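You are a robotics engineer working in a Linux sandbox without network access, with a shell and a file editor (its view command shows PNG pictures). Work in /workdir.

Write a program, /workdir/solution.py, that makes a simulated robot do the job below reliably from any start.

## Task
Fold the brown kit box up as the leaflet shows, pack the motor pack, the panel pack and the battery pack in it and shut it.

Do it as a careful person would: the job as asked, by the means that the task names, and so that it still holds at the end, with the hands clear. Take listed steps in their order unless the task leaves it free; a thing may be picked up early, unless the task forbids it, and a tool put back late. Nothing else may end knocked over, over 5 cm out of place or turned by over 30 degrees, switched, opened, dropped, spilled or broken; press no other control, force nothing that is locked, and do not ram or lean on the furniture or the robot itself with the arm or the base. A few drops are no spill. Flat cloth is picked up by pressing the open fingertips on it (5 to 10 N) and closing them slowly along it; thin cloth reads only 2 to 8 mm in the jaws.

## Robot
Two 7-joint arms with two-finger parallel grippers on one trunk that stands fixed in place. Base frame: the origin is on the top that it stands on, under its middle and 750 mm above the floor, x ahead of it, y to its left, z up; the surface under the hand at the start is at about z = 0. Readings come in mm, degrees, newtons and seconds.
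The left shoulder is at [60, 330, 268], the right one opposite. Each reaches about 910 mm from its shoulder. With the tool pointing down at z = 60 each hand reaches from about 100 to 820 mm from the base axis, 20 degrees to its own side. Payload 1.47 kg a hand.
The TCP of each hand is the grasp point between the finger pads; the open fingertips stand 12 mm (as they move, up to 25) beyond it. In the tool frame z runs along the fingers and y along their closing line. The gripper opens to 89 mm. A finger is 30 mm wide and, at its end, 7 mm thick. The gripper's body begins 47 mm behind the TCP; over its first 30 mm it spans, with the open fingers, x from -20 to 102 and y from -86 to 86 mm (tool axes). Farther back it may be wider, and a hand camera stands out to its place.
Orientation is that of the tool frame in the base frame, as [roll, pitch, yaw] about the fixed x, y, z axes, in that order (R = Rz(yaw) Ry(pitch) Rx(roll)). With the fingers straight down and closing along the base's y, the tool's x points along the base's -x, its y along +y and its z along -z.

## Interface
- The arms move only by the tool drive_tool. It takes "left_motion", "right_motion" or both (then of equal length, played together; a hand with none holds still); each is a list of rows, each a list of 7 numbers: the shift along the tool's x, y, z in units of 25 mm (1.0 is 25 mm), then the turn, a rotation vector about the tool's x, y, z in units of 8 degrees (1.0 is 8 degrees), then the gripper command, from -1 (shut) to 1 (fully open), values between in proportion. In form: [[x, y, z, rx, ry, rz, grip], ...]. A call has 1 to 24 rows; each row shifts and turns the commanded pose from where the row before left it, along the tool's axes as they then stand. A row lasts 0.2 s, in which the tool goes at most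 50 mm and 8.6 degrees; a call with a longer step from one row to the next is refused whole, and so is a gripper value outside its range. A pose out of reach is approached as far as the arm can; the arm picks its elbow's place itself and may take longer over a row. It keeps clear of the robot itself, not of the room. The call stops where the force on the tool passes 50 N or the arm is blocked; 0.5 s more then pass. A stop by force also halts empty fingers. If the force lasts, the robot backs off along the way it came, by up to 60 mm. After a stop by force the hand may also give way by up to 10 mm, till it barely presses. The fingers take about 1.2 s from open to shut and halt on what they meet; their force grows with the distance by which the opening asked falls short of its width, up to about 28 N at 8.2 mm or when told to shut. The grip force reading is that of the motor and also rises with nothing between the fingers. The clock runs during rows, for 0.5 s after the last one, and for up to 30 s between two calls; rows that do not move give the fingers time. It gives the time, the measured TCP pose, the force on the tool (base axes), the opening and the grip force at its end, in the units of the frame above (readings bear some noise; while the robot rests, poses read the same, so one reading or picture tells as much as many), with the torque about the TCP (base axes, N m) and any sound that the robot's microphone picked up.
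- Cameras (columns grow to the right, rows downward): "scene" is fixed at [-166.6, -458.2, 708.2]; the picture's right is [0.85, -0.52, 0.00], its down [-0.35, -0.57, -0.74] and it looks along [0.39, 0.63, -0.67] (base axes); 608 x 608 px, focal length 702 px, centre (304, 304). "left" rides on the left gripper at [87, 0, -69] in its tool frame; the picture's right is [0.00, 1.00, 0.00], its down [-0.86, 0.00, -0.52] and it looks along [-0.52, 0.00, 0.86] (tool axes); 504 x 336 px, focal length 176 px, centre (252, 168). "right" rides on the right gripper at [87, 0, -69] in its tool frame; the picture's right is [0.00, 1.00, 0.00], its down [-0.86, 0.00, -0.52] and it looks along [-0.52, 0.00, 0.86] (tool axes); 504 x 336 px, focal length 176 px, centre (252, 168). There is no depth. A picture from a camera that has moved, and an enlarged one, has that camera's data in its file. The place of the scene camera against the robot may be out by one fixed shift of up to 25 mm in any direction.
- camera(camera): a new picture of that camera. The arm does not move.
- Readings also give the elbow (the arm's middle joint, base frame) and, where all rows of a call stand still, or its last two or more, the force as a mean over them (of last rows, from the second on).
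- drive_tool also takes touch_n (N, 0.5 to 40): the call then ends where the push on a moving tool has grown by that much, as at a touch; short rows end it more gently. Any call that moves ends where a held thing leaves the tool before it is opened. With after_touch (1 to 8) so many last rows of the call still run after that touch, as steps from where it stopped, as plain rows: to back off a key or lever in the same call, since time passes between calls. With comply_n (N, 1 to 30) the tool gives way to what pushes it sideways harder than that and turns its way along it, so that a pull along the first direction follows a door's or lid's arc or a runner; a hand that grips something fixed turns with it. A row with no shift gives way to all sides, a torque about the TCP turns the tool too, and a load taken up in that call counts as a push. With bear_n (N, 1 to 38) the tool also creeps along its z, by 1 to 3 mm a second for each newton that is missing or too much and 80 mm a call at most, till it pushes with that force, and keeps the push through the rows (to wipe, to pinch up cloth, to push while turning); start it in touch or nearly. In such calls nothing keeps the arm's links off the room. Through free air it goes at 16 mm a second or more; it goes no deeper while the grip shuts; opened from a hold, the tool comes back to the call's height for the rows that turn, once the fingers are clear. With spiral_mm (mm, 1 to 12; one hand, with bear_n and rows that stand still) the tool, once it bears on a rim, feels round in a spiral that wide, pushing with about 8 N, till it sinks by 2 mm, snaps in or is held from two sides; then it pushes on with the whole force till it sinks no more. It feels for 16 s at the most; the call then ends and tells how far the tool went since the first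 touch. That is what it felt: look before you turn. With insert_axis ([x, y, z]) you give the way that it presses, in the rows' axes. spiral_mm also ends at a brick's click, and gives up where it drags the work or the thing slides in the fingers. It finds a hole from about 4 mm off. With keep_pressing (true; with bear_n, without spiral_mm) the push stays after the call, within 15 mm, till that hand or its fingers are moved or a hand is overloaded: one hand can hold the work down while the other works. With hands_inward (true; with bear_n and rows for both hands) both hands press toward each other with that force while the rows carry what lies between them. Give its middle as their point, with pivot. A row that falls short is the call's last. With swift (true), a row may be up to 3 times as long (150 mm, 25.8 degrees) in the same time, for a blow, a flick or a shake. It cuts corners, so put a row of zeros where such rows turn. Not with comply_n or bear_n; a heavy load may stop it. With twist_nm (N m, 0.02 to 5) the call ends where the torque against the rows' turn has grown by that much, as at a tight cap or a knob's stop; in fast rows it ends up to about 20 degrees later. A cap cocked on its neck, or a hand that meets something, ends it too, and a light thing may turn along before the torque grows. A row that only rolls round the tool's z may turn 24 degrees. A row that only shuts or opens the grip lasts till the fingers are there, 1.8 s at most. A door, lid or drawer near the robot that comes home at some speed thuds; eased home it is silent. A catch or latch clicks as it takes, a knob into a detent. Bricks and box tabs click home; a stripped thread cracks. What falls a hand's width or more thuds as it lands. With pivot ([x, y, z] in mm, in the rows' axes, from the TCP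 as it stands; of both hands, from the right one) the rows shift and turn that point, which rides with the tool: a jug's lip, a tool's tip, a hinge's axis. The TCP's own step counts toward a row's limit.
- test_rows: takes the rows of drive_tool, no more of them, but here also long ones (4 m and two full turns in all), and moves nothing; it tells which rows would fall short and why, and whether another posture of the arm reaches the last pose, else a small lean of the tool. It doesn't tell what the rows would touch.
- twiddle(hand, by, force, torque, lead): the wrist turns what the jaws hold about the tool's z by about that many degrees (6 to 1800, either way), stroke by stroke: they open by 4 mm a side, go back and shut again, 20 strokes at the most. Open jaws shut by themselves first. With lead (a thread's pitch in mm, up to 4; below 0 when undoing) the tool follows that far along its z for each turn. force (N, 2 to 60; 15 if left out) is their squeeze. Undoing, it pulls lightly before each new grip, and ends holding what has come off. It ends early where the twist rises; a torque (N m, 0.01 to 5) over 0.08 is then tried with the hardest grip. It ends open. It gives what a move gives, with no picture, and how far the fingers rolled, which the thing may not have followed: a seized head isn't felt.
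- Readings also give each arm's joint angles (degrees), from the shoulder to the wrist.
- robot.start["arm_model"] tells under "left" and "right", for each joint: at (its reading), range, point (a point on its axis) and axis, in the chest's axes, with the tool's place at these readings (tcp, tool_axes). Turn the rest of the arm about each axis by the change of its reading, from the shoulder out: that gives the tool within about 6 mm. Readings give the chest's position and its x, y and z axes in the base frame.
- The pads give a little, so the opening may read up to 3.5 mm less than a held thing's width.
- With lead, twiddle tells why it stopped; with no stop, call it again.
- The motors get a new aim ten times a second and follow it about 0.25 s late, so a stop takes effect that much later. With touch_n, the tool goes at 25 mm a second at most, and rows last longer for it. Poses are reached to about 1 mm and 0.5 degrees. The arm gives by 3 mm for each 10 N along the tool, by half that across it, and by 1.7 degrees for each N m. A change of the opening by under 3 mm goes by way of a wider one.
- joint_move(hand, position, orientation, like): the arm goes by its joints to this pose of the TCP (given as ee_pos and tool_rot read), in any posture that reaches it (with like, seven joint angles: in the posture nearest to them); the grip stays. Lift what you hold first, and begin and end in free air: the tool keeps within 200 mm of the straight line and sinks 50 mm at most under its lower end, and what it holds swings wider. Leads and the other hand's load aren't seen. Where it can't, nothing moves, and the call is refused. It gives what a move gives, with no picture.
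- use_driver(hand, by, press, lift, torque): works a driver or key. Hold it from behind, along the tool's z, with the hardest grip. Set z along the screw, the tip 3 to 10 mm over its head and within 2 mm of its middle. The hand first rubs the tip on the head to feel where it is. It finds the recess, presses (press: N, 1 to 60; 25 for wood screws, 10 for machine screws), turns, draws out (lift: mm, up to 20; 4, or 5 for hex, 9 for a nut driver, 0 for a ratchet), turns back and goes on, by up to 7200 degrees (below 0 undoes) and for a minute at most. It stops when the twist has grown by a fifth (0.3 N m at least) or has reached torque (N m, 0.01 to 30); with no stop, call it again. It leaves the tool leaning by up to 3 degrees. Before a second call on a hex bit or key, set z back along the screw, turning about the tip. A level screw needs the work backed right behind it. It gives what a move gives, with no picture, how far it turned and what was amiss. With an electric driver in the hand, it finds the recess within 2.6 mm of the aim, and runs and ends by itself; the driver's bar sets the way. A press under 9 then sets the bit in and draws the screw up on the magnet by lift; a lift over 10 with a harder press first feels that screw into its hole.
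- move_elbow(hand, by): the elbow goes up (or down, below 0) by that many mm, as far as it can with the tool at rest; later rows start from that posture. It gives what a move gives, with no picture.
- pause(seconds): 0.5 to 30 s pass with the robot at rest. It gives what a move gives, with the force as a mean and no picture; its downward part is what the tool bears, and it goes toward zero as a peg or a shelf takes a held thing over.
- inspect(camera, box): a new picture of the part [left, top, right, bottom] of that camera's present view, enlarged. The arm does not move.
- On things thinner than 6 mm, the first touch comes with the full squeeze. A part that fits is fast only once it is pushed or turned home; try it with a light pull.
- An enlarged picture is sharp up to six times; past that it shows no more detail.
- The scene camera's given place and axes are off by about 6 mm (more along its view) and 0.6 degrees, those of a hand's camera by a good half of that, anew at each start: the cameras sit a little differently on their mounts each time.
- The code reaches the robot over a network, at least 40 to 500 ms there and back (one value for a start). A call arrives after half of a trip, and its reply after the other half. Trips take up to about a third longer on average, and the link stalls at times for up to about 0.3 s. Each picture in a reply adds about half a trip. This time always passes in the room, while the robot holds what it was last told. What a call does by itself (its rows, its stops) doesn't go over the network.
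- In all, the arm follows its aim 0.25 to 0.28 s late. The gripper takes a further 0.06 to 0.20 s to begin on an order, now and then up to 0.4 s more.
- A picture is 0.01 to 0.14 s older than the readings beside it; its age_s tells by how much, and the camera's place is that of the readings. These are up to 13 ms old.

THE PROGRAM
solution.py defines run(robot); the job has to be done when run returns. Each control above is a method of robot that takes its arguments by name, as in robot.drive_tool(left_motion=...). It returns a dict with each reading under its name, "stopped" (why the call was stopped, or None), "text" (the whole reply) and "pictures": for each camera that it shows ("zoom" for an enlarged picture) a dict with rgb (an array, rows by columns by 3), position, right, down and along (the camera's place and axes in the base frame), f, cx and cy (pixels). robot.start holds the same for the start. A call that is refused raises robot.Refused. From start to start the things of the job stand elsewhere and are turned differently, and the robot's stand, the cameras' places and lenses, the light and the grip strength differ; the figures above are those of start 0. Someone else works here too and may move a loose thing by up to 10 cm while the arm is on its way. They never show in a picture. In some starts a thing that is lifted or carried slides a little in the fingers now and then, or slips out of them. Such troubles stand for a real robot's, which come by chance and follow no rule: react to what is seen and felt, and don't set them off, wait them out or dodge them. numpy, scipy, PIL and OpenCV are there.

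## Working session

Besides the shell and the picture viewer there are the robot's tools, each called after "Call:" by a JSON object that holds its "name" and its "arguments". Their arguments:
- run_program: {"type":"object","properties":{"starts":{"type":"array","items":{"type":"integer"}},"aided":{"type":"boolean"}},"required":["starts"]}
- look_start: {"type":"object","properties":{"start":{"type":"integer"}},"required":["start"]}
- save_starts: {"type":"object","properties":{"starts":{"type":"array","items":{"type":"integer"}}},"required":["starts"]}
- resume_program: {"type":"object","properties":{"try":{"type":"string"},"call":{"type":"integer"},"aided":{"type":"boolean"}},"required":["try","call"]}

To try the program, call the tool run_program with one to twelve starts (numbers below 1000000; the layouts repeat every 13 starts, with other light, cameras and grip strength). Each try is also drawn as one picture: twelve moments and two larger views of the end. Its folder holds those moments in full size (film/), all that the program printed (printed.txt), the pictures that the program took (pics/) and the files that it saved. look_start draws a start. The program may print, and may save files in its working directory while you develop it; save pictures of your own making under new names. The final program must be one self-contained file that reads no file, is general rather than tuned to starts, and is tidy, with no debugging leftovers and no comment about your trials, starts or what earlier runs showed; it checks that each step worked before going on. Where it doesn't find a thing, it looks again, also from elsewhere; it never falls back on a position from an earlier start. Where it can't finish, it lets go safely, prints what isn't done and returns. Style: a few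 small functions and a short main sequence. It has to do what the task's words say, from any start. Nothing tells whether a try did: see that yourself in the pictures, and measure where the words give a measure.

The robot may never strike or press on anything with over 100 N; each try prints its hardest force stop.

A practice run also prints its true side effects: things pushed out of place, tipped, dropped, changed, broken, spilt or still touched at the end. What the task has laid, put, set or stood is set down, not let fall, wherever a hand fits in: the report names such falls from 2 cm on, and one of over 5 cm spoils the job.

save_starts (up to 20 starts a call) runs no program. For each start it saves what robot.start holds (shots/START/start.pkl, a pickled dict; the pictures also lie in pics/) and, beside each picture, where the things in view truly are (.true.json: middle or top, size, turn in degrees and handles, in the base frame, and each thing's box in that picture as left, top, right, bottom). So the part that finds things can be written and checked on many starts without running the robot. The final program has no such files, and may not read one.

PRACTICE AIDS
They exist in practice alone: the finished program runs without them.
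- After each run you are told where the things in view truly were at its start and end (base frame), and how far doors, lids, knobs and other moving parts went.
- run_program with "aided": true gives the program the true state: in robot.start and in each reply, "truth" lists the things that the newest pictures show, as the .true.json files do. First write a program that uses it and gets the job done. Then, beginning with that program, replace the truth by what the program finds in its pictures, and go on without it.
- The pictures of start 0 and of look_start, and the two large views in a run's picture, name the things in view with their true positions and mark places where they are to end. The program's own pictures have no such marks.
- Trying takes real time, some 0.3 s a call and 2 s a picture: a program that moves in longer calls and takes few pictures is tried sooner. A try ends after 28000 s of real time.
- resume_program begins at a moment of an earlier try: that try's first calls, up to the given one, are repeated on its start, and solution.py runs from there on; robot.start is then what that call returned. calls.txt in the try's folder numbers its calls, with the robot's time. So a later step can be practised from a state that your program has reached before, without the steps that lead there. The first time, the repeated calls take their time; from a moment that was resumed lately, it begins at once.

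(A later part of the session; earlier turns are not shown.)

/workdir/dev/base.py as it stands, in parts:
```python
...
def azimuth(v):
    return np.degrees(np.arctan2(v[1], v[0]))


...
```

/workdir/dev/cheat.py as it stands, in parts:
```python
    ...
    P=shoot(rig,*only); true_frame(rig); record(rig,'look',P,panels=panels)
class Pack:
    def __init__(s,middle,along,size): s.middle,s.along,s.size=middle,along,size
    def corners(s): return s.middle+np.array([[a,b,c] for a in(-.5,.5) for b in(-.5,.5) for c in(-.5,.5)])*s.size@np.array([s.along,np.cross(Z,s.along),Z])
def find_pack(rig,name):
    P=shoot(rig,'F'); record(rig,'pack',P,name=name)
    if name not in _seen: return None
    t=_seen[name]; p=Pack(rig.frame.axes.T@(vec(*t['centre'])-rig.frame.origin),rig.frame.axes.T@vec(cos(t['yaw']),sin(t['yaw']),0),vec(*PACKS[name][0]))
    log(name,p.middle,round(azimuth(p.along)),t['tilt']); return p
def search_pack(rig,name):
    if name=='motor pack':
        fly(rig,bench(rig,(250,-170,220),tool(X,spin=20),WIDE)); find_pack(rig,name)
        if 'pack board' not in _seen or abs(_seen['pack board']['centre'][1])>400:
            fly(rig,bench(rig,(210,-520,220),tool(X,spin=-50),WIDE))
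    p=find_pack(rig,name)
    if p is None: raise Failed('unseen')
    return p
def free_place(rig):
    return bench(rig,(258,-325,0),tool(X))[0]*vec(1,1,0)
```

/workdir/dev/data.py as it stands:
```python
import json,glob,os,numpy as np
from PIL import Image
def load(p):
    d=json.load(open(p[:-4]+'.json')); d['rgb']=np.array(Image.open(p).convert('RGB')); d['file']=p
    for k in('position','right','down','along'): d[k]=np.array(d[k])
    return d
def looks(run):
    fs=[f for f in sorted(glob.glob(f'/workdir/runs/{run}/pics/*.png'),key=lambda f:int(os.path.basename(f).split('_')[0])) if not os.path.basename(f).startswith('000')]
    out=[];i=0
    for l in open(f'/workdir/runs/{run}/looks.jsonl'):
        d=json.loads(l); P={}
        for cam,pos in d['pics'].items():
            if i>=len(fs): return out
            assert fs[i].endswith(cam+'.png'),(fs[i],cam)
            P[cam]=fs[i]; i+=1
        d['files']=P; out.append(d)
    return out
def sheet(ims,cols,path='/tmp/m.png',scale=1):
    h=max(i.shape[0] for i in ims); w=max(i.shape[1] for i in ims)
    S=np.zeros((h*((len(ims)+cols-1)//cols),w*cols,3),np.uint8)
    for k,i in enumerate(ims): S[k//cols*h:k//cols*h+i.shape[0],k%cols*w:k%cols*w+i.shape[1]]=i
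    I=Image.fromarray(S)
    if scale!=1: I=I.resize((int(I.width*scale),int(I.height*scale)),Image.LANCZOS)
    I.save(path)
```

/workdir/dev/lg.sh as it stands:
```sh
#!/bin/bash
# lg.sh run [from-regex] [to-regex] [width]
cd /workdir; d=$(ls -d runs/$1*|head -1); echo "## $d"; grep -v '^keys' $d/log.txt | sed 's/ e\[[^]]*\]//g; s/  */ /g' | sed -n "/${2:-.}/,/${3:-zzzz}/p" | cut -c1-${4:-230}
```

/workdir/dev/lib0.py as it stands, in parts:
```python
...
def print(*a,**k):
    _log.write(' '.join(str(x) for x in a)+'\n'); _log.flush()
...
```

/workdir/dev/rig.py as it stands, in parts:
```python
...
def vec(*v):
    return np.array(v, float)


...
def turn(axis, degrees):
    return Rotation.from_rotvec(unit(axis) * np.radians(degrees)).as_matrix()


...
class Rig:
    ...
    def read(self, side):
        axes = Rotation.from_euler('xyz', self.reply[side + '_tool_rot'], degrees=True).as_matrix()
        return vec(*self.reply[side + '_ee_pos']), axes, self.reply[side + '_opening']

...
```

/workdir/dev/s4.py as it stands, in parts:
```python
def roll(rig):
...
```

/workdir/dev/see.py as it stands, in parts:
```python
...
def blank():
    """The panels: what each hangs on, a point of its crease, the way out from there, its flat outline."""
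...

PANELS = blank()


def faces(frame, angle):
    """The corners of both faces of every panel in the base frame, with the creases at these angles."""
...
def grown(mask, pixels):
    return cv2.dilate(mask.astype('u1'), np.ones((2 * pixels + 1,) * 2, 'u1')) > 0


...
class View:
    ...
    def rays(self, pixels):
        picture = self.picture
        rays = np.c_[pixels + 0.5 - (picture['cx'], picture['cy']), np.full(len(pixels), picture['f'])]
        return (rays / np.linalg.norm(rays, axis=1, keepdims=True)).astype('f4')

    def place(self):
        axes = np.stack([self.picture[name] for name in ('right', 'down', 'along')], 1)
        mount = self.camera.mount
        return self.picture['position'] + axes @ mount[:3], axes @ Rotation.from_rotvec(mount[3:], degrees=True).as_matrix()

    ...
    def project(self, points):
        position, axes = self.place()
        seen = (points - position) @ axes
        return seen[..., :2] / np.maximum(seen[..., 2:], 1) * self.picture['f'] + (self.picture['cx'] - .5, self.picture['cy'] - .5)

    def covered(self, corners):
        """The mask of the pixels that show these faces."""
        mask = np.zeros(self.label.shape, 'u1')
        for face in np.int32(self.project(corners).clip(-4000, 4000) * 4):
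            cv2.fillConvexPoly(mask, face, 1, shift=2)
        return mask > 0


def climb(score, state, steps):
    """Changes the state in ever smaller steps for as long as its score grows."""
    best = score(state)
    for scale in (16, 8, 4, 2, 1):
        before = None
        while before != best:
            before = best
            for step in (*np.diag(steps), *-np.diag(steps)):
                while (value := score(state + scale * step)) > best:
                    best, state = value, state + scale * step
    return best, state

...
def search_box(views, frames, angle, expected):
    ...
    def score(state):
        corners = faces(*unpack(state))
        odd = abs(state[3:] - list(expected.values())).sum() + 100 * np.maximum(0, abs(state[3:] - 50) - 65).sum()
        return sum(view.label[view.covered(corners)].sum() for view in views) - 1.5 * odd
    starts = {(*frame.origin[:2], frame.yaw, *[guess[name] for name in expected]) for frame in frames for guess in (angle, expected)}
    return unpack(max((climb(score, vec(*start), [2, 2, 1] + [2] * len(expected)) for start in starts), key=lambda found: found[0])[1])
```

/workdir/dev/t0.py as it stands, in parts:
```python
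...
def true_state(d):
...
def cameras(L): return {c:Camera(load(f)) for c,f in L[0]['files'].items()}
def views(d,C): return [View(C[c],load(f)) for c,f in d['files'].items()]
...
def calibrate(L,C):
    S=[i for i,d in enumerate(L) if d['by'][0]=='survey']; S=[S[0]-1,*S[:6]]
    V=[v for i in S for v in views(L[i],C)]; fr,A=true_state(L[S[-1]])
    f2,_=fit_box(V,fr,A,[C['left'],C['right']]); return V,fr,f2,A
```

View /tmp/m.png

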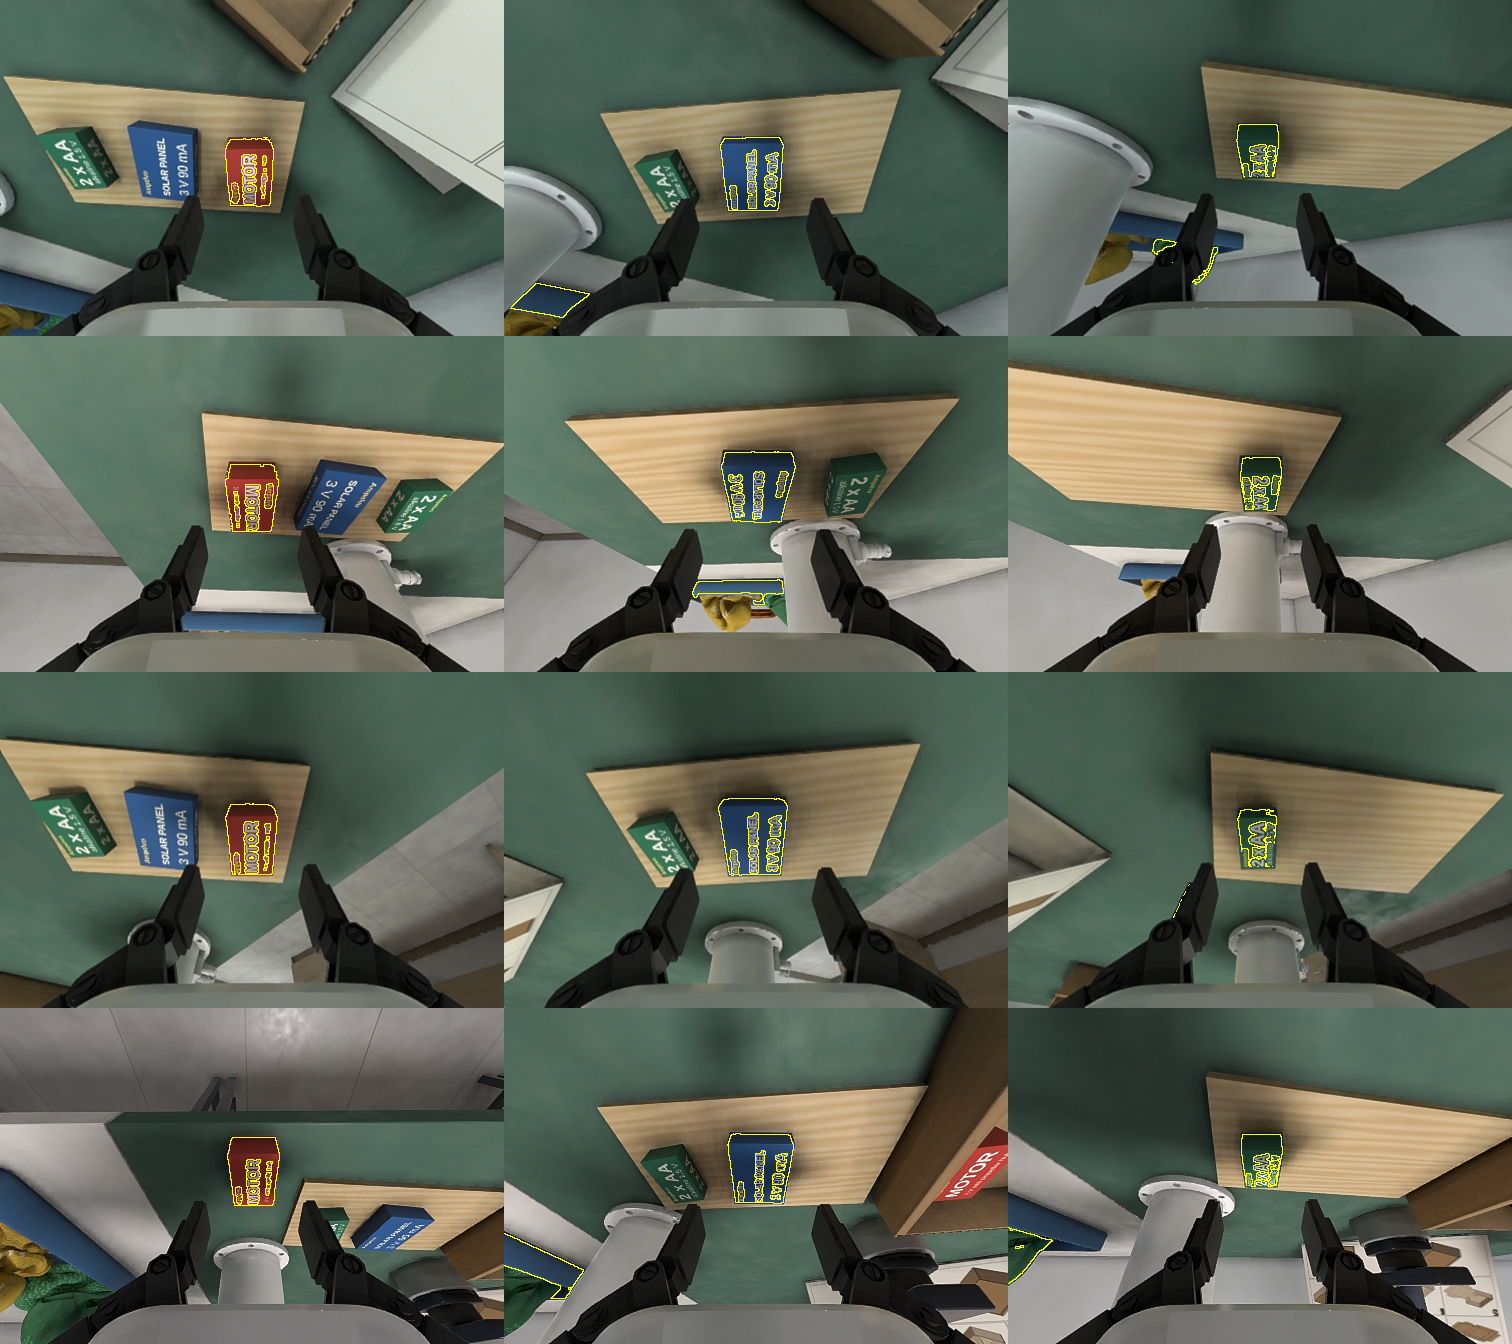

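```bash
cd /workdir; python3 - <<'E'
s=open('dev/see.py').read()
s=s.replace('''        return mask > 0

''','''        return mask > 0

    def where(self, mask):
        """Which points of the table's grid lie under this mask."""
        return cv2.remap(mask.astype('u1'), self.project(GRID).astype('f4'), None, cv2.INTER_NEAREST) > 0

    def ignore(self, points):
        """Takes the card's label off these points."""
        mask = np.zeros(self.label.shape, 'u1')
        for point in np.int32(self.project(points).clip(-99, 999)):
            cv2.circle(mask, point, 11, 1, -1)
        self.label[(mask > 0) & (self.label > 0)] = 0

''',1)
s=s.replace('''PANELS = blank()
''','''PANELS = blank()
GRID = np.moveaxis(np.mgrid[-100:900:10, -800:800:10, 4:5][..., 0], 0, 2).astype(float)
CUBE = np.array([[np.roll((a, b, c), k) for a, b in ((-1, -1), (1, -1), (1, 1), (-1, 1))] for k in range(3) for c in (-1, 1)]) / 2
''')
s=s.replace('''        return sum(view.label[view.covered(corners)].sum() for view in views) - 1.5 * odd
''','''        moved = np.linalg.norm(state[:2] - frames[0].origin[:2])
        return sum(view.label[view.covered(corners)].sum() for view in views) - 1.5 * odd - 10 * moved
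''')
s+='''

def block(state, size):
    """The faces of a block whose bottom's middle and whose turn are given by state."""
    return state[:3] + (CUBE + Z / 2) * size @ turn(Z, state[3]).T


def fit_block(view, region, size):
    """How well a block of this size explains a region of the picture, and where it then lies."""
    position, axes = view.place()
    ray = axes @ view.rays(np.argwhere(region).mean(0)[None, ::-1])[0]
    start = position + ray * (size[2] / 2 + 5 - position[2]) / min(ray[2], -0.1) - Z * size[2] / 2
    label = np.where(region, 1, np.where(view.label, -1, -0.3)).astype('f4')

    def score(state):
        return label[view.covered(block(state, size))].sum() / region.sum() - abs(state[2] - 5) / 250
    return max((climb(score, vec(*start, yaw), [.5, .5, .5, 1]) for yaw in (0, 60, 120)), key=lambda found: found[0])


def regions(view, mask):
    """The patches of a mask that lie on card, wood or table, with their lettering filled in."""
    mask = ~grown(~grown(mask, 2), 2)
    for outline in cv2.findContours(mask.astype('u1'), cv2.RETR_EXTERNAL, cv2.CHAIN_APPROX_SIMPLE)[0]:
        if cv2.contourArea(outline) > 50:
            region = cv2.fillConvexPoly(np.zeros(mask.shape, 'u1'), cv2.convexHull(outline), 1) > 0
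            if abs(view.label[grown(region, 7) & ~grown(region, 2)]).mean() > 0.4:
                yield region
'''
open('dev/see.py','w').write(s)
E
cat > /tmp/e.py <<'E'
exec(open('/workdir/dev/t0.py').read())
SZ={'motor pack':(62,40,28),'panel pack':(74,52,18),'battery pack':(56,33,19)}
COL={'motor pack':lambda r,g,b:(r>2.3*g)&(b>.8*g),'panel pack':lambda r,g,b:(b>1.25*g)&(b>1.35*r),'battery pack':lambda r,g,b:(r<.82*g)&(b<1.05*g)}
E=collections.defaultdict(list); bad=[]
for r in sorted(glob.glob('/workdir/runs/05[79]*')):
    r=os.path.basename(r); L=looks(r); C=cameras(L)
    if len(L)<20: continue
    calibrate(L,C)
    for i,d in enumerate(L):
        if d['tag']!='pack': continue
        n=d['name']; v=views(d,C)[0]; t0=time.time(); F=[]
        for reg in regions(v,COL[n](*v.rgb.transpose(2,0,1))&(v.rgb[...,1]>8)):
            F.append((*fit_block(v,reg,vec(*SZ[n])),reg.sum()))
        t=d['truth'].get(n); by=d['by'][0]
        if by=='move_pack': by+=str(int(v.picture['position'][2]<170))
        F.sort(key=lambda f:-f[0])
        if not F or not t: E[by+' none'].append([0]); continue
        s,x,a=F[0]; e=x[:3]-t['centre']+Z*SZ[n][2]/2; e=turn(Z,-t['yaw'])@e; e=[*e,(x[3]-t['yaw']+90)%180-90]
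        if np.hypot(*e[:2])>7 or s<.7 or len(F)>1 or abs(e[3])>8: print(r[4:],i,n[:3],by,np.array(e),[(round(float(f[0]),2),int(f[2])) for f in F]); bad.append((r,i))
        E[by+' '+n[:3]].append([*e,s*10,time.time()-t0])
for k,v in sorted(E.items()):
    v=np.array(v); print(k,len(v),'med',np.median(v,0),'sd',v.std(0)[:4])
E
python3 /tmp/e.py
```

```text
start0 23 mot clear_the_way [-5.2  1.  -3.   1. ] [(0.69, 455)]
start0 34 mot packed [-4.7  0.7 -3.  -2. ] [(0.67, 468)]
start0 47 bat packed [-2.7  8.1 -3.5  5. ] [(0.93, 1331)]
start0 48 bat search_pack [-3.1  8.4 -4.   2. ] [(0.94, 1362)]
start0 49 bat move_pack1 [-4.7  1.1 -3.5  0. ] [(0.97, 1631), (0.0, 118)]
start10 29 pan clear_the_way [-4.5 -5.7 -3.   0. ] [(0.92, 1540)]
start10 30 bat clear_the_way [-9.3 -4.4 -8.5  4. ] [(0.83, 632)]
start10 51 bat packed [-2.5  6.8 -3.5  0. ] [(0.94, 1315)]
start4 37 mot search_pack [-6.5  7.6 -6.  -2. ] [(0.91, 892)]
start4 48 pan packed [ 8.3 -1.2 -2.   0. ] [(0.94, 2838)]
start4 51 bat move_pack0 [ 52.8  10.9 -71.5   3. ] [(0.14, 402), (-0.81, 221)]
start4 52 bat move_pack1 [ 11.8   5.4 -16.5  11. ] [(0.81, 1818)]
start4 54 bat packed [ 46.6   6.6 -72.5  -2. ] [(0.18, 390), (-0.73, 193)]
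start6 40 mot search_pack [ 3.6  7.9 -3.  -3. ] [(0.93, 759)]
start7 25 bat clear_the_way [ 6.3 -0.2 -5.5  2. ] [(0.52, 268)]
start7 33 mot packed [11. -4. -8.  1.] [(0.89, 712)]
start7 46 bat packed [ 6.4  4.1 -3.5  8. ] [(0.85, 511)]
start7 47 bat search_pack [ 7.1  4.  -3.5  8. ] [(0.85, 514)]
start0 24 mot clear_the_way [-3.   2.5 -1.  -6. ] [(0.64, 458)]
start0 26 bat clear_the_way [-6.3  6.4 -3.5 -2. ] [(0.71, 330)]
start0 34 mot packed [-4.4  3.7 -3.  -7. ] [(0.66, 463)]
start0 47 bat packed [-2.3  8.9 -3.5 -2. ] [(0.94, 1324)]
start0 48 bat search_pack [-2.6  7.9 -3.5 -2. ] [(0.95, 1319)]
start11 23 mot clear_the_way [ 7.4 -5.3 -5.5 -5. ] [(0.87, 710)]
start11 24 pan clear_the_way [ 8.2 -1.5 -5.  -3. ] [(0.95, 803)]
start11 25 bat clear_the_way [ 9.8 -1.7 -7.5 -1. ] [(0.52, 248)]
start11 33 mot packed [ 7.2 -4.4 -3.  -6. ] [(0.87, 717)]
start11 34 mot search_pack [ 0.1 -8.1 -4.   1. ] [(0.88, 607)]
start11 35 mot search_pack [-0.5 -9.9 -4.   2. ] [(0.87, 603)]
start11 37 mot move_pack1 [ 8.6 -0.1 -3.   2. ] [(0.94, 3143)]
start11 40 pan packed [ 6.5 -2.9 -3.  -1. ] [(0.96, 4509)]
start11 41 pan search_pack [ 6.8 -2.8 -3.   1. ] [(0.96, 4511)]
start11 45 pan packed [ 7.4  1.4 -3.5  0. ] [(0.94, 2675)]
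start11 46 bat packed [ 5.9 -4.8 -4.5 -1. ] [(0.83, 1755)]
start11 47 bat search_pack [ 6.8 -6.1 -6.  -1. ] [(0.82, 1734)]
start11 51 bat packed [  7.6   3.2 -17.5   4. ] [(0.71, 876)]
start12 36 mot search_pack [-8.  -7.2 -3.   0. ] [(0.97, 556)]
start12 37 mot search_pack [  5.4  -8.9 -22.   -1. ] [(0.91, 1078)]
start2 50 bat move_pack0 [-11.8   1.8 -30.   -3. ] [(0.71, 926)]
start2 51 bat move_pack1 [-6.9  1.6 -7.  -1. ] [(0.93, 2028)]
start5 24 mot clear_the_way [-12.5  -1.5 -10.    1. ] [(0.9, 602)]
start5 25 pan clear_the_way [-9.1 -2.3 -3.   4. ] [(0.93, 775)]
start5 26 bat clear_the_way [-6.7  2.6 -5.5 -1. ] [(0.58, 290)]
start5 34 mot packed [-6.8 -1.8 -3.   2. ] [(0.88, 580)]
start5 41 pan packed [-7.1  1.7 -3.   0. ] [(0.97, 2721)]
start5 42 pan search_pack [-7.   1.7 -3.   0. ] [(0.97, 2718)]
start5 47 bat packed [ -7.1   9.7  -3.5 -16. ] [(0.64, 369)]
start5 48 bat search_pack [-8.4 10.5 -4.  -8. ] [(0.6, 343)]
start5 52 bat packed [ -9.7   0.4 -18.5  -2. ] [(0.67, 1013)]
start9 24 mot clear_the_way [12.1 -0.6 -5.  -2. ] [(0.89, 588)]
start9 25 pan clear_the_way [ 9.1  1.7 -3.   2. ] [(0.95, 797)]
start9 26 bat clear_the_way [ 9.7  4.4 -5.5  7. ] [(0.78, 329)]
start9 34 mot packed [11.   0.2 -6.   0. ] [(0.87, 570)]
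start9 46 pan packed [8.2 0.1 0.  0. ] [(0.93, 2920)]
start9 47 bat packed [ 8.7  7.3 -3.5  9. ] [(0.89, 520)]
start9 48 bat search_pack [ 9.4  6.1 -3.5  7. ] [(0.89, 517)]
start9 49 bat move_pack1 [ 9.3  1.6 -7.5  1. ] [(0.94, 1527)]
clear_the_way bat 7 med [-3.7  2.6 -5.5 -1.   7.1  0.1] sd [7.7 3.6 1.9 3.5]
clear_the_way mot 7 med [-1.1 -0.6 -5.  -2.   8.9  0.1] sd [7.7 3.3 2.8 2.7]
clear_the_way none 12 med [0.] sd [0.]
clear_the_way pan 7 med [-4.4 -0.6 -3.   0.   9.5  0.1] sd [6.9 2.6 0.7 2.1]
move_pack0 bat 7 med [ 2.7 -0.1 -6.  -1.   9.3  0.1] sd [19.8  4.  23.5  1.8]
move_pack0 mot 12 med [-0.6  0.1 -3.   0.   9.6  0.1] sd [2.4 0.9 1.4 0.4]
move_pack0 pan 10 med [-2.5  0.3 -3.   0.   9.8  0.1] sd [3.3 0.8 0.  0.4]
move_pack1 bat 15 med [-2.5  0.5 -3.5  0.   9.7  0.1] sd [5.7 1.6 3.3 3. ]
move_pack1 mot 12 med [-0.8 -0.  -3.   0.   9.7  0.1] sd [3.6 0.8 1.3 0.7]
move_pack1 pan 12 med [ 0.   0.2 -3.   0.   9.9  0.1] sd [3.3 0.8 0.5 0.6]
packed bat 18 med [-1.5  1.5 -3.8  0.   8.7  0.1] sd [12.   4.2 16.2  5.2]
packed mot 17 med [-0.6  0.1  2.   0.   9.7  0.1] sd [4.9 1.9 3.3 2.3]
packed none 13 med [0.] sd [0.]
packed pan 18 med [-1.   0.5 -2.5  0.   9.7  0.1] sd [4.8 1.8 2.2 0.7]
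search_pack bat 7 med [-2.6  6.1 -3.5  1.   8.9  0.1] sd [6.3 5.  0.8 5.1]
search_pack mot 24 med [-1.  -0.  -3.   0.   9.3  0.1] sd [3.  4.5 4.4 2.2]
search_pack none 8 med [0.] sd [0.]
search_pack pan 7 med [-2.9  2.3 -3.   0.   9.7  0.1] sd [5.  2.1 0.  0.7]
```

```bash
cd /workdir; cat > /tmp/d.py <<'E'
exec(open('/workdir/dev/t0.py').read())
np.set_printoptions(precision=2)
SZ={'motor pack':(62,40,28),'panel pack':(74,52,18),'battery pack':(56,33,19)}
ims=[];ims2=[]
for r,i in (('057_start4',51),('057_start4',52),('057_start4',54),('059_start2',50),('059_start5',52),('059_start11',51),('059_start12',37),('059_start9',49)):
    L=looks(r); C=cameras(L); d=L[i]; n=d['name']; t=d['truth'][n]
    v=views(d,C)[0]; R,G,B=v.rgb.transpose(2,0,1)
    m={'motor pack':(R>2.3*G)&(B>.8*G),'panel pack':(B>1.25*G)&(B>1.35*R),'battery pack':(R<.82*G)&(B<1.05*G)}[n]&(G>8)
    c=v.project(vec(*t['centre'])).astype(int); c=np.clip(c,45,(459,291)); sl=np.s_[c[1]-45:c[1]+45,c[0]-45:c[0]+45]
    im=v.picture['rgb'].copy(); ims.append(im[sl].copy()); im[m]=(255,255,0); ims2.append(im[sl])
    p=v.rgb[~grown(~v.covered(block(vec(*(vec(*t['centre'])-Z*SZ[n][2]/2),t['yaw']),vec(*SZ[n]))),2)]
    print(r,i,'r/g',np.percentile(p[:,0]/p[:,1],[5,25,50,75]),'b/g',np.percentile(p[:,2]/p[:,1],[5,25,50,75]),v.camera.green)
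sheet(ims+ims2,8,scale=2.2)
E
python3 /tmp/d.py
```

```text
057_start4 51 r/g [0.76 0.83 0.96 1.08] b/g [0.79 0.9  0.94 1.  ] [0.73 1.   0.87]
057_start4 52 r/g [0.69 0.77 0.87 1.11] b/g [0.78 0.82 0.91 0.99] [0.73 1.   0.87]
057_start4 54 r/g [0.76 0.81 0.94 1.09] b/g [0.74 0.9  0.93 1.  ] [0.73 1.   0.87]
059_start2 50 r/g [0.72 0.78 0.91 1.06] b/g [0.81 0.9  0.92 0.99] [0.74 1.   0.84]
059_start5 52 r/g [0.73 0.77 0.91 1.04] b/g [0.65 0.89 0.92 0.99] [0.76 1.   0.83]
059_start11 51 r/g [0.72 0.76 0.91 1.06] b/g [0.73 0.86 0.9  0.97] [0.8  1.   0.85]
059_start12 37 r/g [1.59 2.52 2.79 3.53] b/g [0.88 0.95 1.   1.02] [0.67 1.   0.94]
059_start9 49 r/g [0.62 0.69 0.83 1.02] b/g [0.77 0.82 0.87 0.93] [0.78 1.   0.85]
```

View /tmp/m.png

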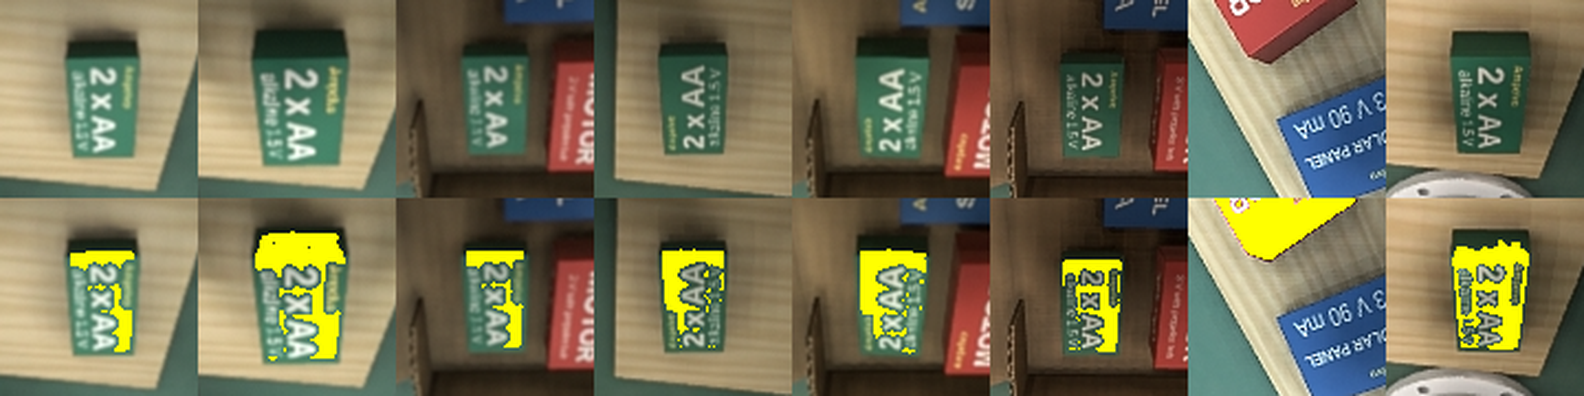

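```bash
cd /workdir; python3 - <<'E'
s=open('dev/see.py').read()
i=s.index('def block(')
s=s[:i]+'''class Pack:
    """A block by the middle of its bottom, its turn and its size."""

    def __init__(self, bottom, yaw, size):
        self.bottom, self.along, self.size = bottom, turn(Z, yaw) @ X, size
        self.faces = bottom + (CUBE + Z / 2) * size @ turn(Z, yaw).T


def patches(view, mask):
    """The patches of a mask, lettering filled in, that lie on table or on card or wood, and that ground's height."""
    mask = ~grown(~grown(mask, 3), 3)
    for outline in cv2.findContours(mask.astype('u1'), cv2.RETR_EXTERNAL, cv2.CHAIN_APPROX_SIMPLE)[0]:
        if cv2.contourArea(outline) > 60:
            patch = cv2.fillConvexPoly(np.zeros(mask.shape, 'u1'), cv2.convexHull(outline), 1) > 0
            ground = view.label[grown(patch, 7) & ~grown(patch, 2)]
            if abs(ground).mean() > 0.4:
                yield patch, 8 * (ground.mean() > -0.3)


def fit_pack(view, patch, ground, size):
    """How well a pack explains a patch of the picture (1 at best), and how it then lies."""
    position, axes = view.place()
    ray = axes @ view.rays(np.argwhere(patch).mean(0)[None, ::-1])[0]
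    ray /= min(ray[2], -0.1)
    start = position + ray * (ground + size[2] / 2 - position[2]) - Z * size[2] / 2
    label = np.where(patch, 1, np.interp(view.label, [-1, 0, 1], [-0.4, -0.2, -1])) / patch.sum()

    def placed(state):
        return Pack(start + vec(*state[:2], 0) + ray * abs(state[2]), state[3], size)

    def score(state):
        return label[view.covered(placed(state).faces)].sum() - abs(state[2]) / 250
    best, state = max((climb(score, vec(0, 0, 0, yaw), [.5, .5, 1, 1]) for yaw in (0, 60, 120)), key=lambda found: found[0])
    return best, placed(state)
'''
open('dev/see.py','w').write(s)
s=open('/tmp/e.py').read()
s=s.replace("for reg in regions","for reg,gr in patches").replace("fit_block(v,reg,","fit_pack(v,reg,gr,").replace("r<.82*g","r<.89*g").replace("e=x[:3]-","e=x.bottom-").replace("x[3]-t","azimuth(x.along)-t").replace("r>2.3*g","r>2.15*g")
open('/tmp/e.py','w').write(s)
E
python3 /tmp/e.py
```

```text
start0 48 bat search_pack [-1.5  4.5 -0.5  4. ] [(0.96, 1415), (-3.13, 249)]
start0 49 bat move_pack1 [-1.6  0.6 -0.5  2. ] [(0.97, 1669), (0.0, 277), (-0.28, 208)]
start4 49 bat packed [ 466.1 -478.4   -0.5   71. ] [(0.0, 122)]
start7 47 bat search_pack [ 4.8  3.6 -0.5  8. ] [(0.94, 574)]
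start0 47 bat packed [-0.6  4.9 -0.5  2. ] [(0.97, 1379), (-1.1, 473)]
start0 48 bat search_pack [-0.7  5.7 -0.5  0. ] [(0.97, 1376), (-1.79, 351)]
start0 49 bat move_pack1 [-1.5  0.1 -0.5  1. ] [(0.98, 1695), (0.0, 312)]
start11 34 mot search_pack [-1.1 -8.   0.  -7. ] [(0.89, 619)]
start11 35 mot search_pack [-0.8 -7.2  0.  -6. ] [(0.9, 626)]
start12 48 bat packed [564.9  55.2  -0.5 -25. ] [(0.0, 151)]
start12 49 bat search_pack [556.9  52.1  -0.5  -9. ] [(0.0, 247)]
start5 24 mot clear_the_way [-7.9 -2.2  0.   2. ] [(0.91, 612)]
start5 47 bat packed [-4.9  5.5 -0.5 -2. ] [(0.92, 479)]
start5 48 bat search_pack [-6.   6.7 -0.5 -2. ] [(0.92, 479)]
start9 24 mot clear_the_way [ 9.2  0.9  0.  -4. ] [(0.91, 598)]
start9 34 mot packed [ 7.4  0.7  0.  -2. ] [(0.89, 576)]
start9 48 bat search_pack [ 4.   3.5 -0.5 10. ] [(0.95, 559)]
clear_the_way bat 7 med [-0.9  1.  -0.5  0.   8.8  0. ] sd [2.3 1.4 0.  2.3]
clear_the_way mot 7 med [ 0.5  0.4  0.  -1.   9.1  0. ] sd [5.1 1.5 0.  2.8]
clear_the_way none 12 med [0.] sd [0.]
clear_the_way pan 7 med [-0.7  0.2  0.   0.   9.5  0. ] sd [3.1 1.6 0.  1.6]
move_pack0 bat 7 med [ 0.6 -0.4 -0.5  0.   9.5  0. ] sd [1.4 0.9 0.  1. ]
move_pack0 mot 12 med [ 0.4 -0.2  0.   0.   9.6  0. ] sd [1.  0.9 0.  0.8]
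move_pack0 pan 10 med [-0.6  0.2  0.   0.   9.8  0. ] sd [1.6 0.8 0.  0.7]
move_pack1 bat 15 med [-0.1  0.3 -0.5  0.   9.7  0. ] sd [1.6 0.7 0.  0.8]
move_pack1 mot 12 med [-0.5  0.   0.   0.   9.6  0. ] sd [1.1 0.8 0.  0.6]
move_pack1 pan 12 med [0.4 0.3 0.  0.  9.9 0. ] sd [1.6 0.8 0.  0.4]
packed bat 20 med [-0.1  0.6  4.5  1.   9.3  0. ] sd [155.4 105.8   2.5  16.6]
packed mot 17 med [-0.2 -0.3  5.   0.   9.6  0. ] sd [2.8 1.2 2.4 1.6]
packed none 11 med [0.] sd [0.]
packed pan 18 med [-0.1  0.3  5.   0.   9.6  0. ] sd [2.6 1.  2.4 0.8]
search_pack bat 8 med [ 0.3  4.  -0.5 -0.5  9.4  0. ] sd [184.1  16.2   0.    5.8]
search_pack mot 24 med [-0.8 -0.1  0.   0.   9.4  0. ] sd [1.6 2.9 0.  3. ]
search_pack none 7 med [0.] sd [0.]
search_pack pan 7 med [-0.1  0.8  0.   0.   9.7  0. ] sd [2.2 0.9 0.  0.6]
```

```bash
cd /workdir; cat > /tmp/d.py <<'E'
exec(open('/workdir/dev/t0.py').read())
E=collections.defaultdict(list)
for r in sorted(glob.glob('/workdir/runs/059*')):
    L=looks(os.path.basename(r))
    for d in L:
        if d['tag']=='look' and d['by'][0] not in('look_round','survey'): E[d['by'][0]].append(true_state(d)[1])
for k,v in E.items(): print(k,{n:(int(min(a[n] for a in v)),int(max(a[n] for a in v))) for n in v[0] if any(a[n] for a in v)})
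E
python3 /tmp/d.py; dev/lg.sh 059_start5 'pack_box done' 'zzz' 200 | head -60
```

```text
far_side {'far side': (74, 74), 'far front ear': (-10, -9), 'far back ear': (-10, -9)}
near_side {'far side': (74, 75), 'far front ear': (75, 76), 'far back ear': (-10, -8), 'near side': (74, 75), 'near front ear': (-14, -11), 'near back ear': (-14, -11)}
front_wall {'far side': (74, 75), 'far front ear': (75, 76), 'far back ear': (-10, -8), 'near side': (66, 72), 'near front ear': (75, 79), 'near back ear': (-14, -10)}
roll_wall {'front wall': (35, 37), 'wall top': (5, 9), 'inner wall': (19, 24), 'far side': (89, 89), 'far front ear': (84, 85), 'far back ear': (-10, -8), 'near side': (70, 73), 'near front ear': (75, 79), 'near back ear': (-14, -10)}
lock_tabs {'front wall': (90, 90), 'wall top': (32, 50), 'inner wall': (38, 55), 'far side': (89, 90), 'far front ear': (90, 90), 'far back ear': (-10, -8), 'near side': (90, 90), 'near front ear': (90, 90), 'near back ear': (-13, -10)}
back_ears {'front wall': (89, 89), 'wall top': (83, 88), 'inner wall': (90, 95), 'far side': (89, 90), 'far front ear': (89, 89), 'far back ear': (90, 93), 'near side': (89, 90), 'near front ear': (89, 90), 'near back ear': (-14, -10)}
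move_pack {'front wall': (89, 89), 'wall top': (83, 88), 'inner wall': (90, 96), 'back wall': (32, 33), 'flap': (64, 67), 'far side': (89, 89), 'far front ear': (89, 89), 'far back ear': (90, 93), 'far wing': (91, 96), 'near side': (89, 89), 'near front ear': (89, 90), 'near back ear': (90, 94), 'near wing': (93, 94)}
## runs/059_start5
==== pack_box done, calls 414
state 681s bw=33 fbe=92 ffe=90 fs=90 fwg=91 flap=64 fw=89 iw=91 nbe=94 nfe=90 ns=89 nwg=93 wt=88 box[0 0 2] 0
bring [0. 0. 0.] 0.0
hold 692s F[-39.8 -78.3 73.5] F[ 2 -1 10] o0 j[ 94 -23 -33 174 -24 10 -96] box[0 0 2] 0
behind 695s N[ 52.4 290.4 96.9] F[1 0 1] o80 j[ 54 -69 -60 168 -49 84 42] flap=69 box[0 0 2] 0
upright 700s N[ 52.1 121.6 163.7] F[0 1 0] o80 F[-39.8 -78.1 73.6] F[ 1 -2 11] o0 flap=65 lid=7 box[0 0 2] 0
over 702s N[ 50.6 76.1 115.2] F[0 1 2] o80 j[ 84 -50 -56 169 -33 44 62] F[-39.8 -78.1 73.6] F[ 1 -2 10] o0 j[ 94 -23 -33 174 -24 10 -96] bw=91 lid=35 box[0 0 2] 0
F gone 703s N[ 51. 76.3 115.5] F[-1 1 1] o80 j[ 84 -50 -56 168 -33 44 62] F[ 46.3 -124.1 100.3] F[ 0 -1 1] o0 j[ 85 -39 -53 173 -26 23 -122] lid=24 box[ -2 -14 2] -6
braced 706s N[51.6 52.9 74.4] F[0 1 0] o68 j[ 91 -42 -77 175 -37 16 51] bw=66 lid=17 box[-25 -72 2] -21
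flap in 708s N[51.6 53. 74.4] F[0 0 0] o68 j[ 91 -42 -77 175 -37 16 51] F[ 45.2 -66.1 99.1] F[0 0 0] o0 j[ 103 -27 -57 166 -18 14 -118] box[-25 -72 2] -21
163 710s N[52.4 49.2 73.2] F[0 0 0] o68 F[ 46.1 -71.1 84.4] F[-1 1 0] o0 bw=69 box[-25 -72 2] -21
169 710s N[51.4 48.9 69.9] F[0 1 0] o68 F[ 46.1 -74.6 80. ] F[-1 0 -1] o0 bw=72 box[-25 -73 2] -21
F off 712s N[51.7 48.9 69.9] F[1 0 0] o68 F[ 45.7 -119.6 109.8] F[ 0 -1 0] o0 box[-25 -73 2] -21
home 713s N[53.8 45.6 63.1] F[1 0 0] o68 j[108 -26 -66 161 -27 35 66] bw=77 lid=20 box[-25 -75 2] -22
AGAIN shut_lid
state 724s bw=43 fbe=92 ffe=90 fs=90 fwg=91 flap=64 fw=89 iw=91 lid=13 nbe=94 nfe=90 ns=89 nwg=93 wt=88 box[0 0 2] 0
bring [-5.8 80.1 0. ] 23.0
pinched 735s N[95.9 26.2 38.5] F[ 0 -1 0] o3 j[164 -60 -98 132 -71 65 -4] box[-1 0 2] 0
carried 738s N[97.3 25.8 37.8] F[ 0 -1 0] o3 j[136 -56 -92 148 -71 61 9] box[ 1 -1 2] 0
bring [-1. 1. 0.] 0.0
hold 761s F[-41.2 -76.4 74. ] F[-1 0 12] o0 j[ 92 -23 -29 175 -19 10 -99] box[0 1 2] 0
behind 764s N[ 53.7 289.5 97. ] F[0 0 1] o80 j[ 63 -83 -66 166 -56 96 50] box[0 1 2] 0
upright 768s N[ 50.5 123.8 164.5] F[1 1 1] o80 F[-41.1 -76.6 73.9] F[-1 0 11] o0 lid=20 box[0 1 2] 0
over 770s N[ 51.9 76.1 116.3] F[0 1 1] o80 j[ 95 -65 -67 166 -52 56 76] F[-41. -76.6 73.9] F[ 0 -1 11] o0 j[ 92 -23 -29 175 -19 10 -99] bw=91 lid=35 box[0 1 2] 0
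F gone 772s N[ 51.6 76.1 115.6] F[1 0 0] o80 j[ 95 -65 -67 166 -52 56 76] F[ 44.9 -124.6 100.6] F[0 0 0] o0 j[ 83 -38 -50 174 -22 22 -124] lid=26 box[ -3 -13 2] -5
braced 774s N[52.5 52.6 73.4] F[ 0 0 -1] o68 j[ 97 -61 -90 170 -69 33 73] bw=65 lid=19 box[-29 -71 2] -23
flap in 777s N[52.6 52.6 73.4] F[0 0 1] o68 j[ 97 -61 -90 170 -69 33 73] F[ 46.8 -67.6 98.9] F[ 0 1 -1] o0 j[ 100 -26 -54 166 -14 15 -121] box[-29 -71 2] -23
163 778s N[52.4 50.6 72.7] F[0 0 0] o68 F[ 45.8 -70.9 85.2] F[0 1 0] o0 bw=67 box[-29 -71 2] -23
169 779s N[52.2 48.1 69.7] F[ 0 -1 0] o68 F[ 45.5 -73.9 80.1] F[ 0 0 -1] o0 bw=70 box[-29 -71 2] -23
F off 780s N[51.9 48.1 69.6] F[0 0 1] o68 F[ 46.4 -120.6 110.5] F[0 0 0] o0 box[-29 -71 2] -23
home 782s N[52.4 43.5 64.2] F[0 1 0] o68 j[120 -47 -81 158 -54 50 87] bw=77 lid=22 box[-29 -73 2] -24
reset 791s N[103.2 288.4 342.1] F[0 0 1] o89 j[ 54 -60 -27 135 -24 101 35] bw=45 lid=15 box[-29 -74 2] -24
AGAIN shut_lid
state 796s bw=45 fbe=92 ffe=90 fs=90 fwg=91 flap=64 fw=89 iw=91 lid=15 nbe=94 nfe=90 ns=89 nwg=93 wt=88 box[0 0 2] 0
bring [-4.9 79.9 0. ] 24.0
pinched 807s N[94.7 23.9 36.9] F[0 0 0] o3 j[110 18 -46 137 24 32 -69] box[-2 -1 2] 0
carried 809s N[95. 24.4 37.9] F[0 0 1] o3 j[113 -1 -64 155 -1 25 -39] box[-1 -1 2] 0
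bring [2. 1. 0.] 0.0
hold 831s F[-40.9 -75.9 73.5] F[-1 -2 13] o0 j[ 90 -23 -25 175 -14 10 -101] box[1 1 2] 0
behind 834s N[ 51.5 290.4 98.1] F[1 0 0] o80 j[ 46 -60 -53 170 -41 76 34] box[1 1 2] 0
upright 839s N[ 52. 122.9 162.7] F[-1 1 0] o80 F[-40.9 -75.8 73.5] F[-2 -2 12] o0 lid=22 box[1 1 2] 0
over 840s N[ 52.4 76.2 116. ] F[0 2 0] o80 j[ 75 -43 -43 170 -17 40 51] F[-40.9 -75.8 73.5] F[ 0 -2 11] o0 j[ 90 -23 -25 175 -14 10 -101] bw=91 lid=36 box[1 1 2] 0
F gone 842s N[ 51.8 75.1 115.5] F[-1 1 0] o80 j[ 75 -43 -43 170 -17 40 51] F[ 47.5 -122.3 101.1] F[0 0 0] o0 j[ 82 -37 -47 173 -17 22 -127] lid=31 box[ 0 -5 2] -3
braced 845s N[52.1 52.4 75.1] F[0 0 2] o69 j[ 87 -36 -65 176 -13 13 36] lid=62 box[ 1 -7 2] -4
flap in 847s N[52.4 52.6 76.7] F[-1 1 7] o70 j[ 87 -37 -65 177 -13 14 35] F[ 46.8 -68.3 98. ] F[ 0 -3 -1] o0 j[ 98 -25 -51 167 -10 14 -124] bw=84 flap=121 lid=67 nbe=90 box[ 1 -7 2] -4
163 848s N[52.3 49.7 73.8] F[0 1 8] o71 F[ 46.4 -70.8 83.7] F[ 1 -3 -3] o0 fbe=89 flap=124 lid=72 box[ 1 -6 2] -4
169 850s N[53.5 46.8 72.1] F[0 0 6] o71 F[ 46.9 -73.7 79.2] F[-1 -3 -1] o0 flap=110 lid=76 box[ 2 -1 2] -4
 ! 502 stopped in row 5 (left hand): the held thing left the tool
F off 853s N[52.7 47.6 71.1] F[-1 2 3] o69 F[ 46.2 -120.3 110. ] F[0 0 0] o0 flap=90 box[2 0 2] -4
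home 854s N[53.3 43.3 65.8] F[1 0 6] o71 j[ 95 -19 -50 162 -11 32 56] box[2 0 2] -4
AGAIN shut_lid
state 866s bw=49 fbe=90 ffe=90 fs=90 fwg=90 flap=68 fw=89 iw=91 lid=43 nbe=89 nfe=90 ns=89 nwg=92 wt=88 box[0 0 2] 0
FAILED shut_lid did not work
at 866s N[ 65. 307.2 340. ] F[0 0 0] o88 j[ 70 -68 -32 134 -31 108 47] F[ -3.6 32.9 233.7] F[0 1 0] o89 j[ 70 -22 0 143 9 42 -26] box[0 0 2] 0
```

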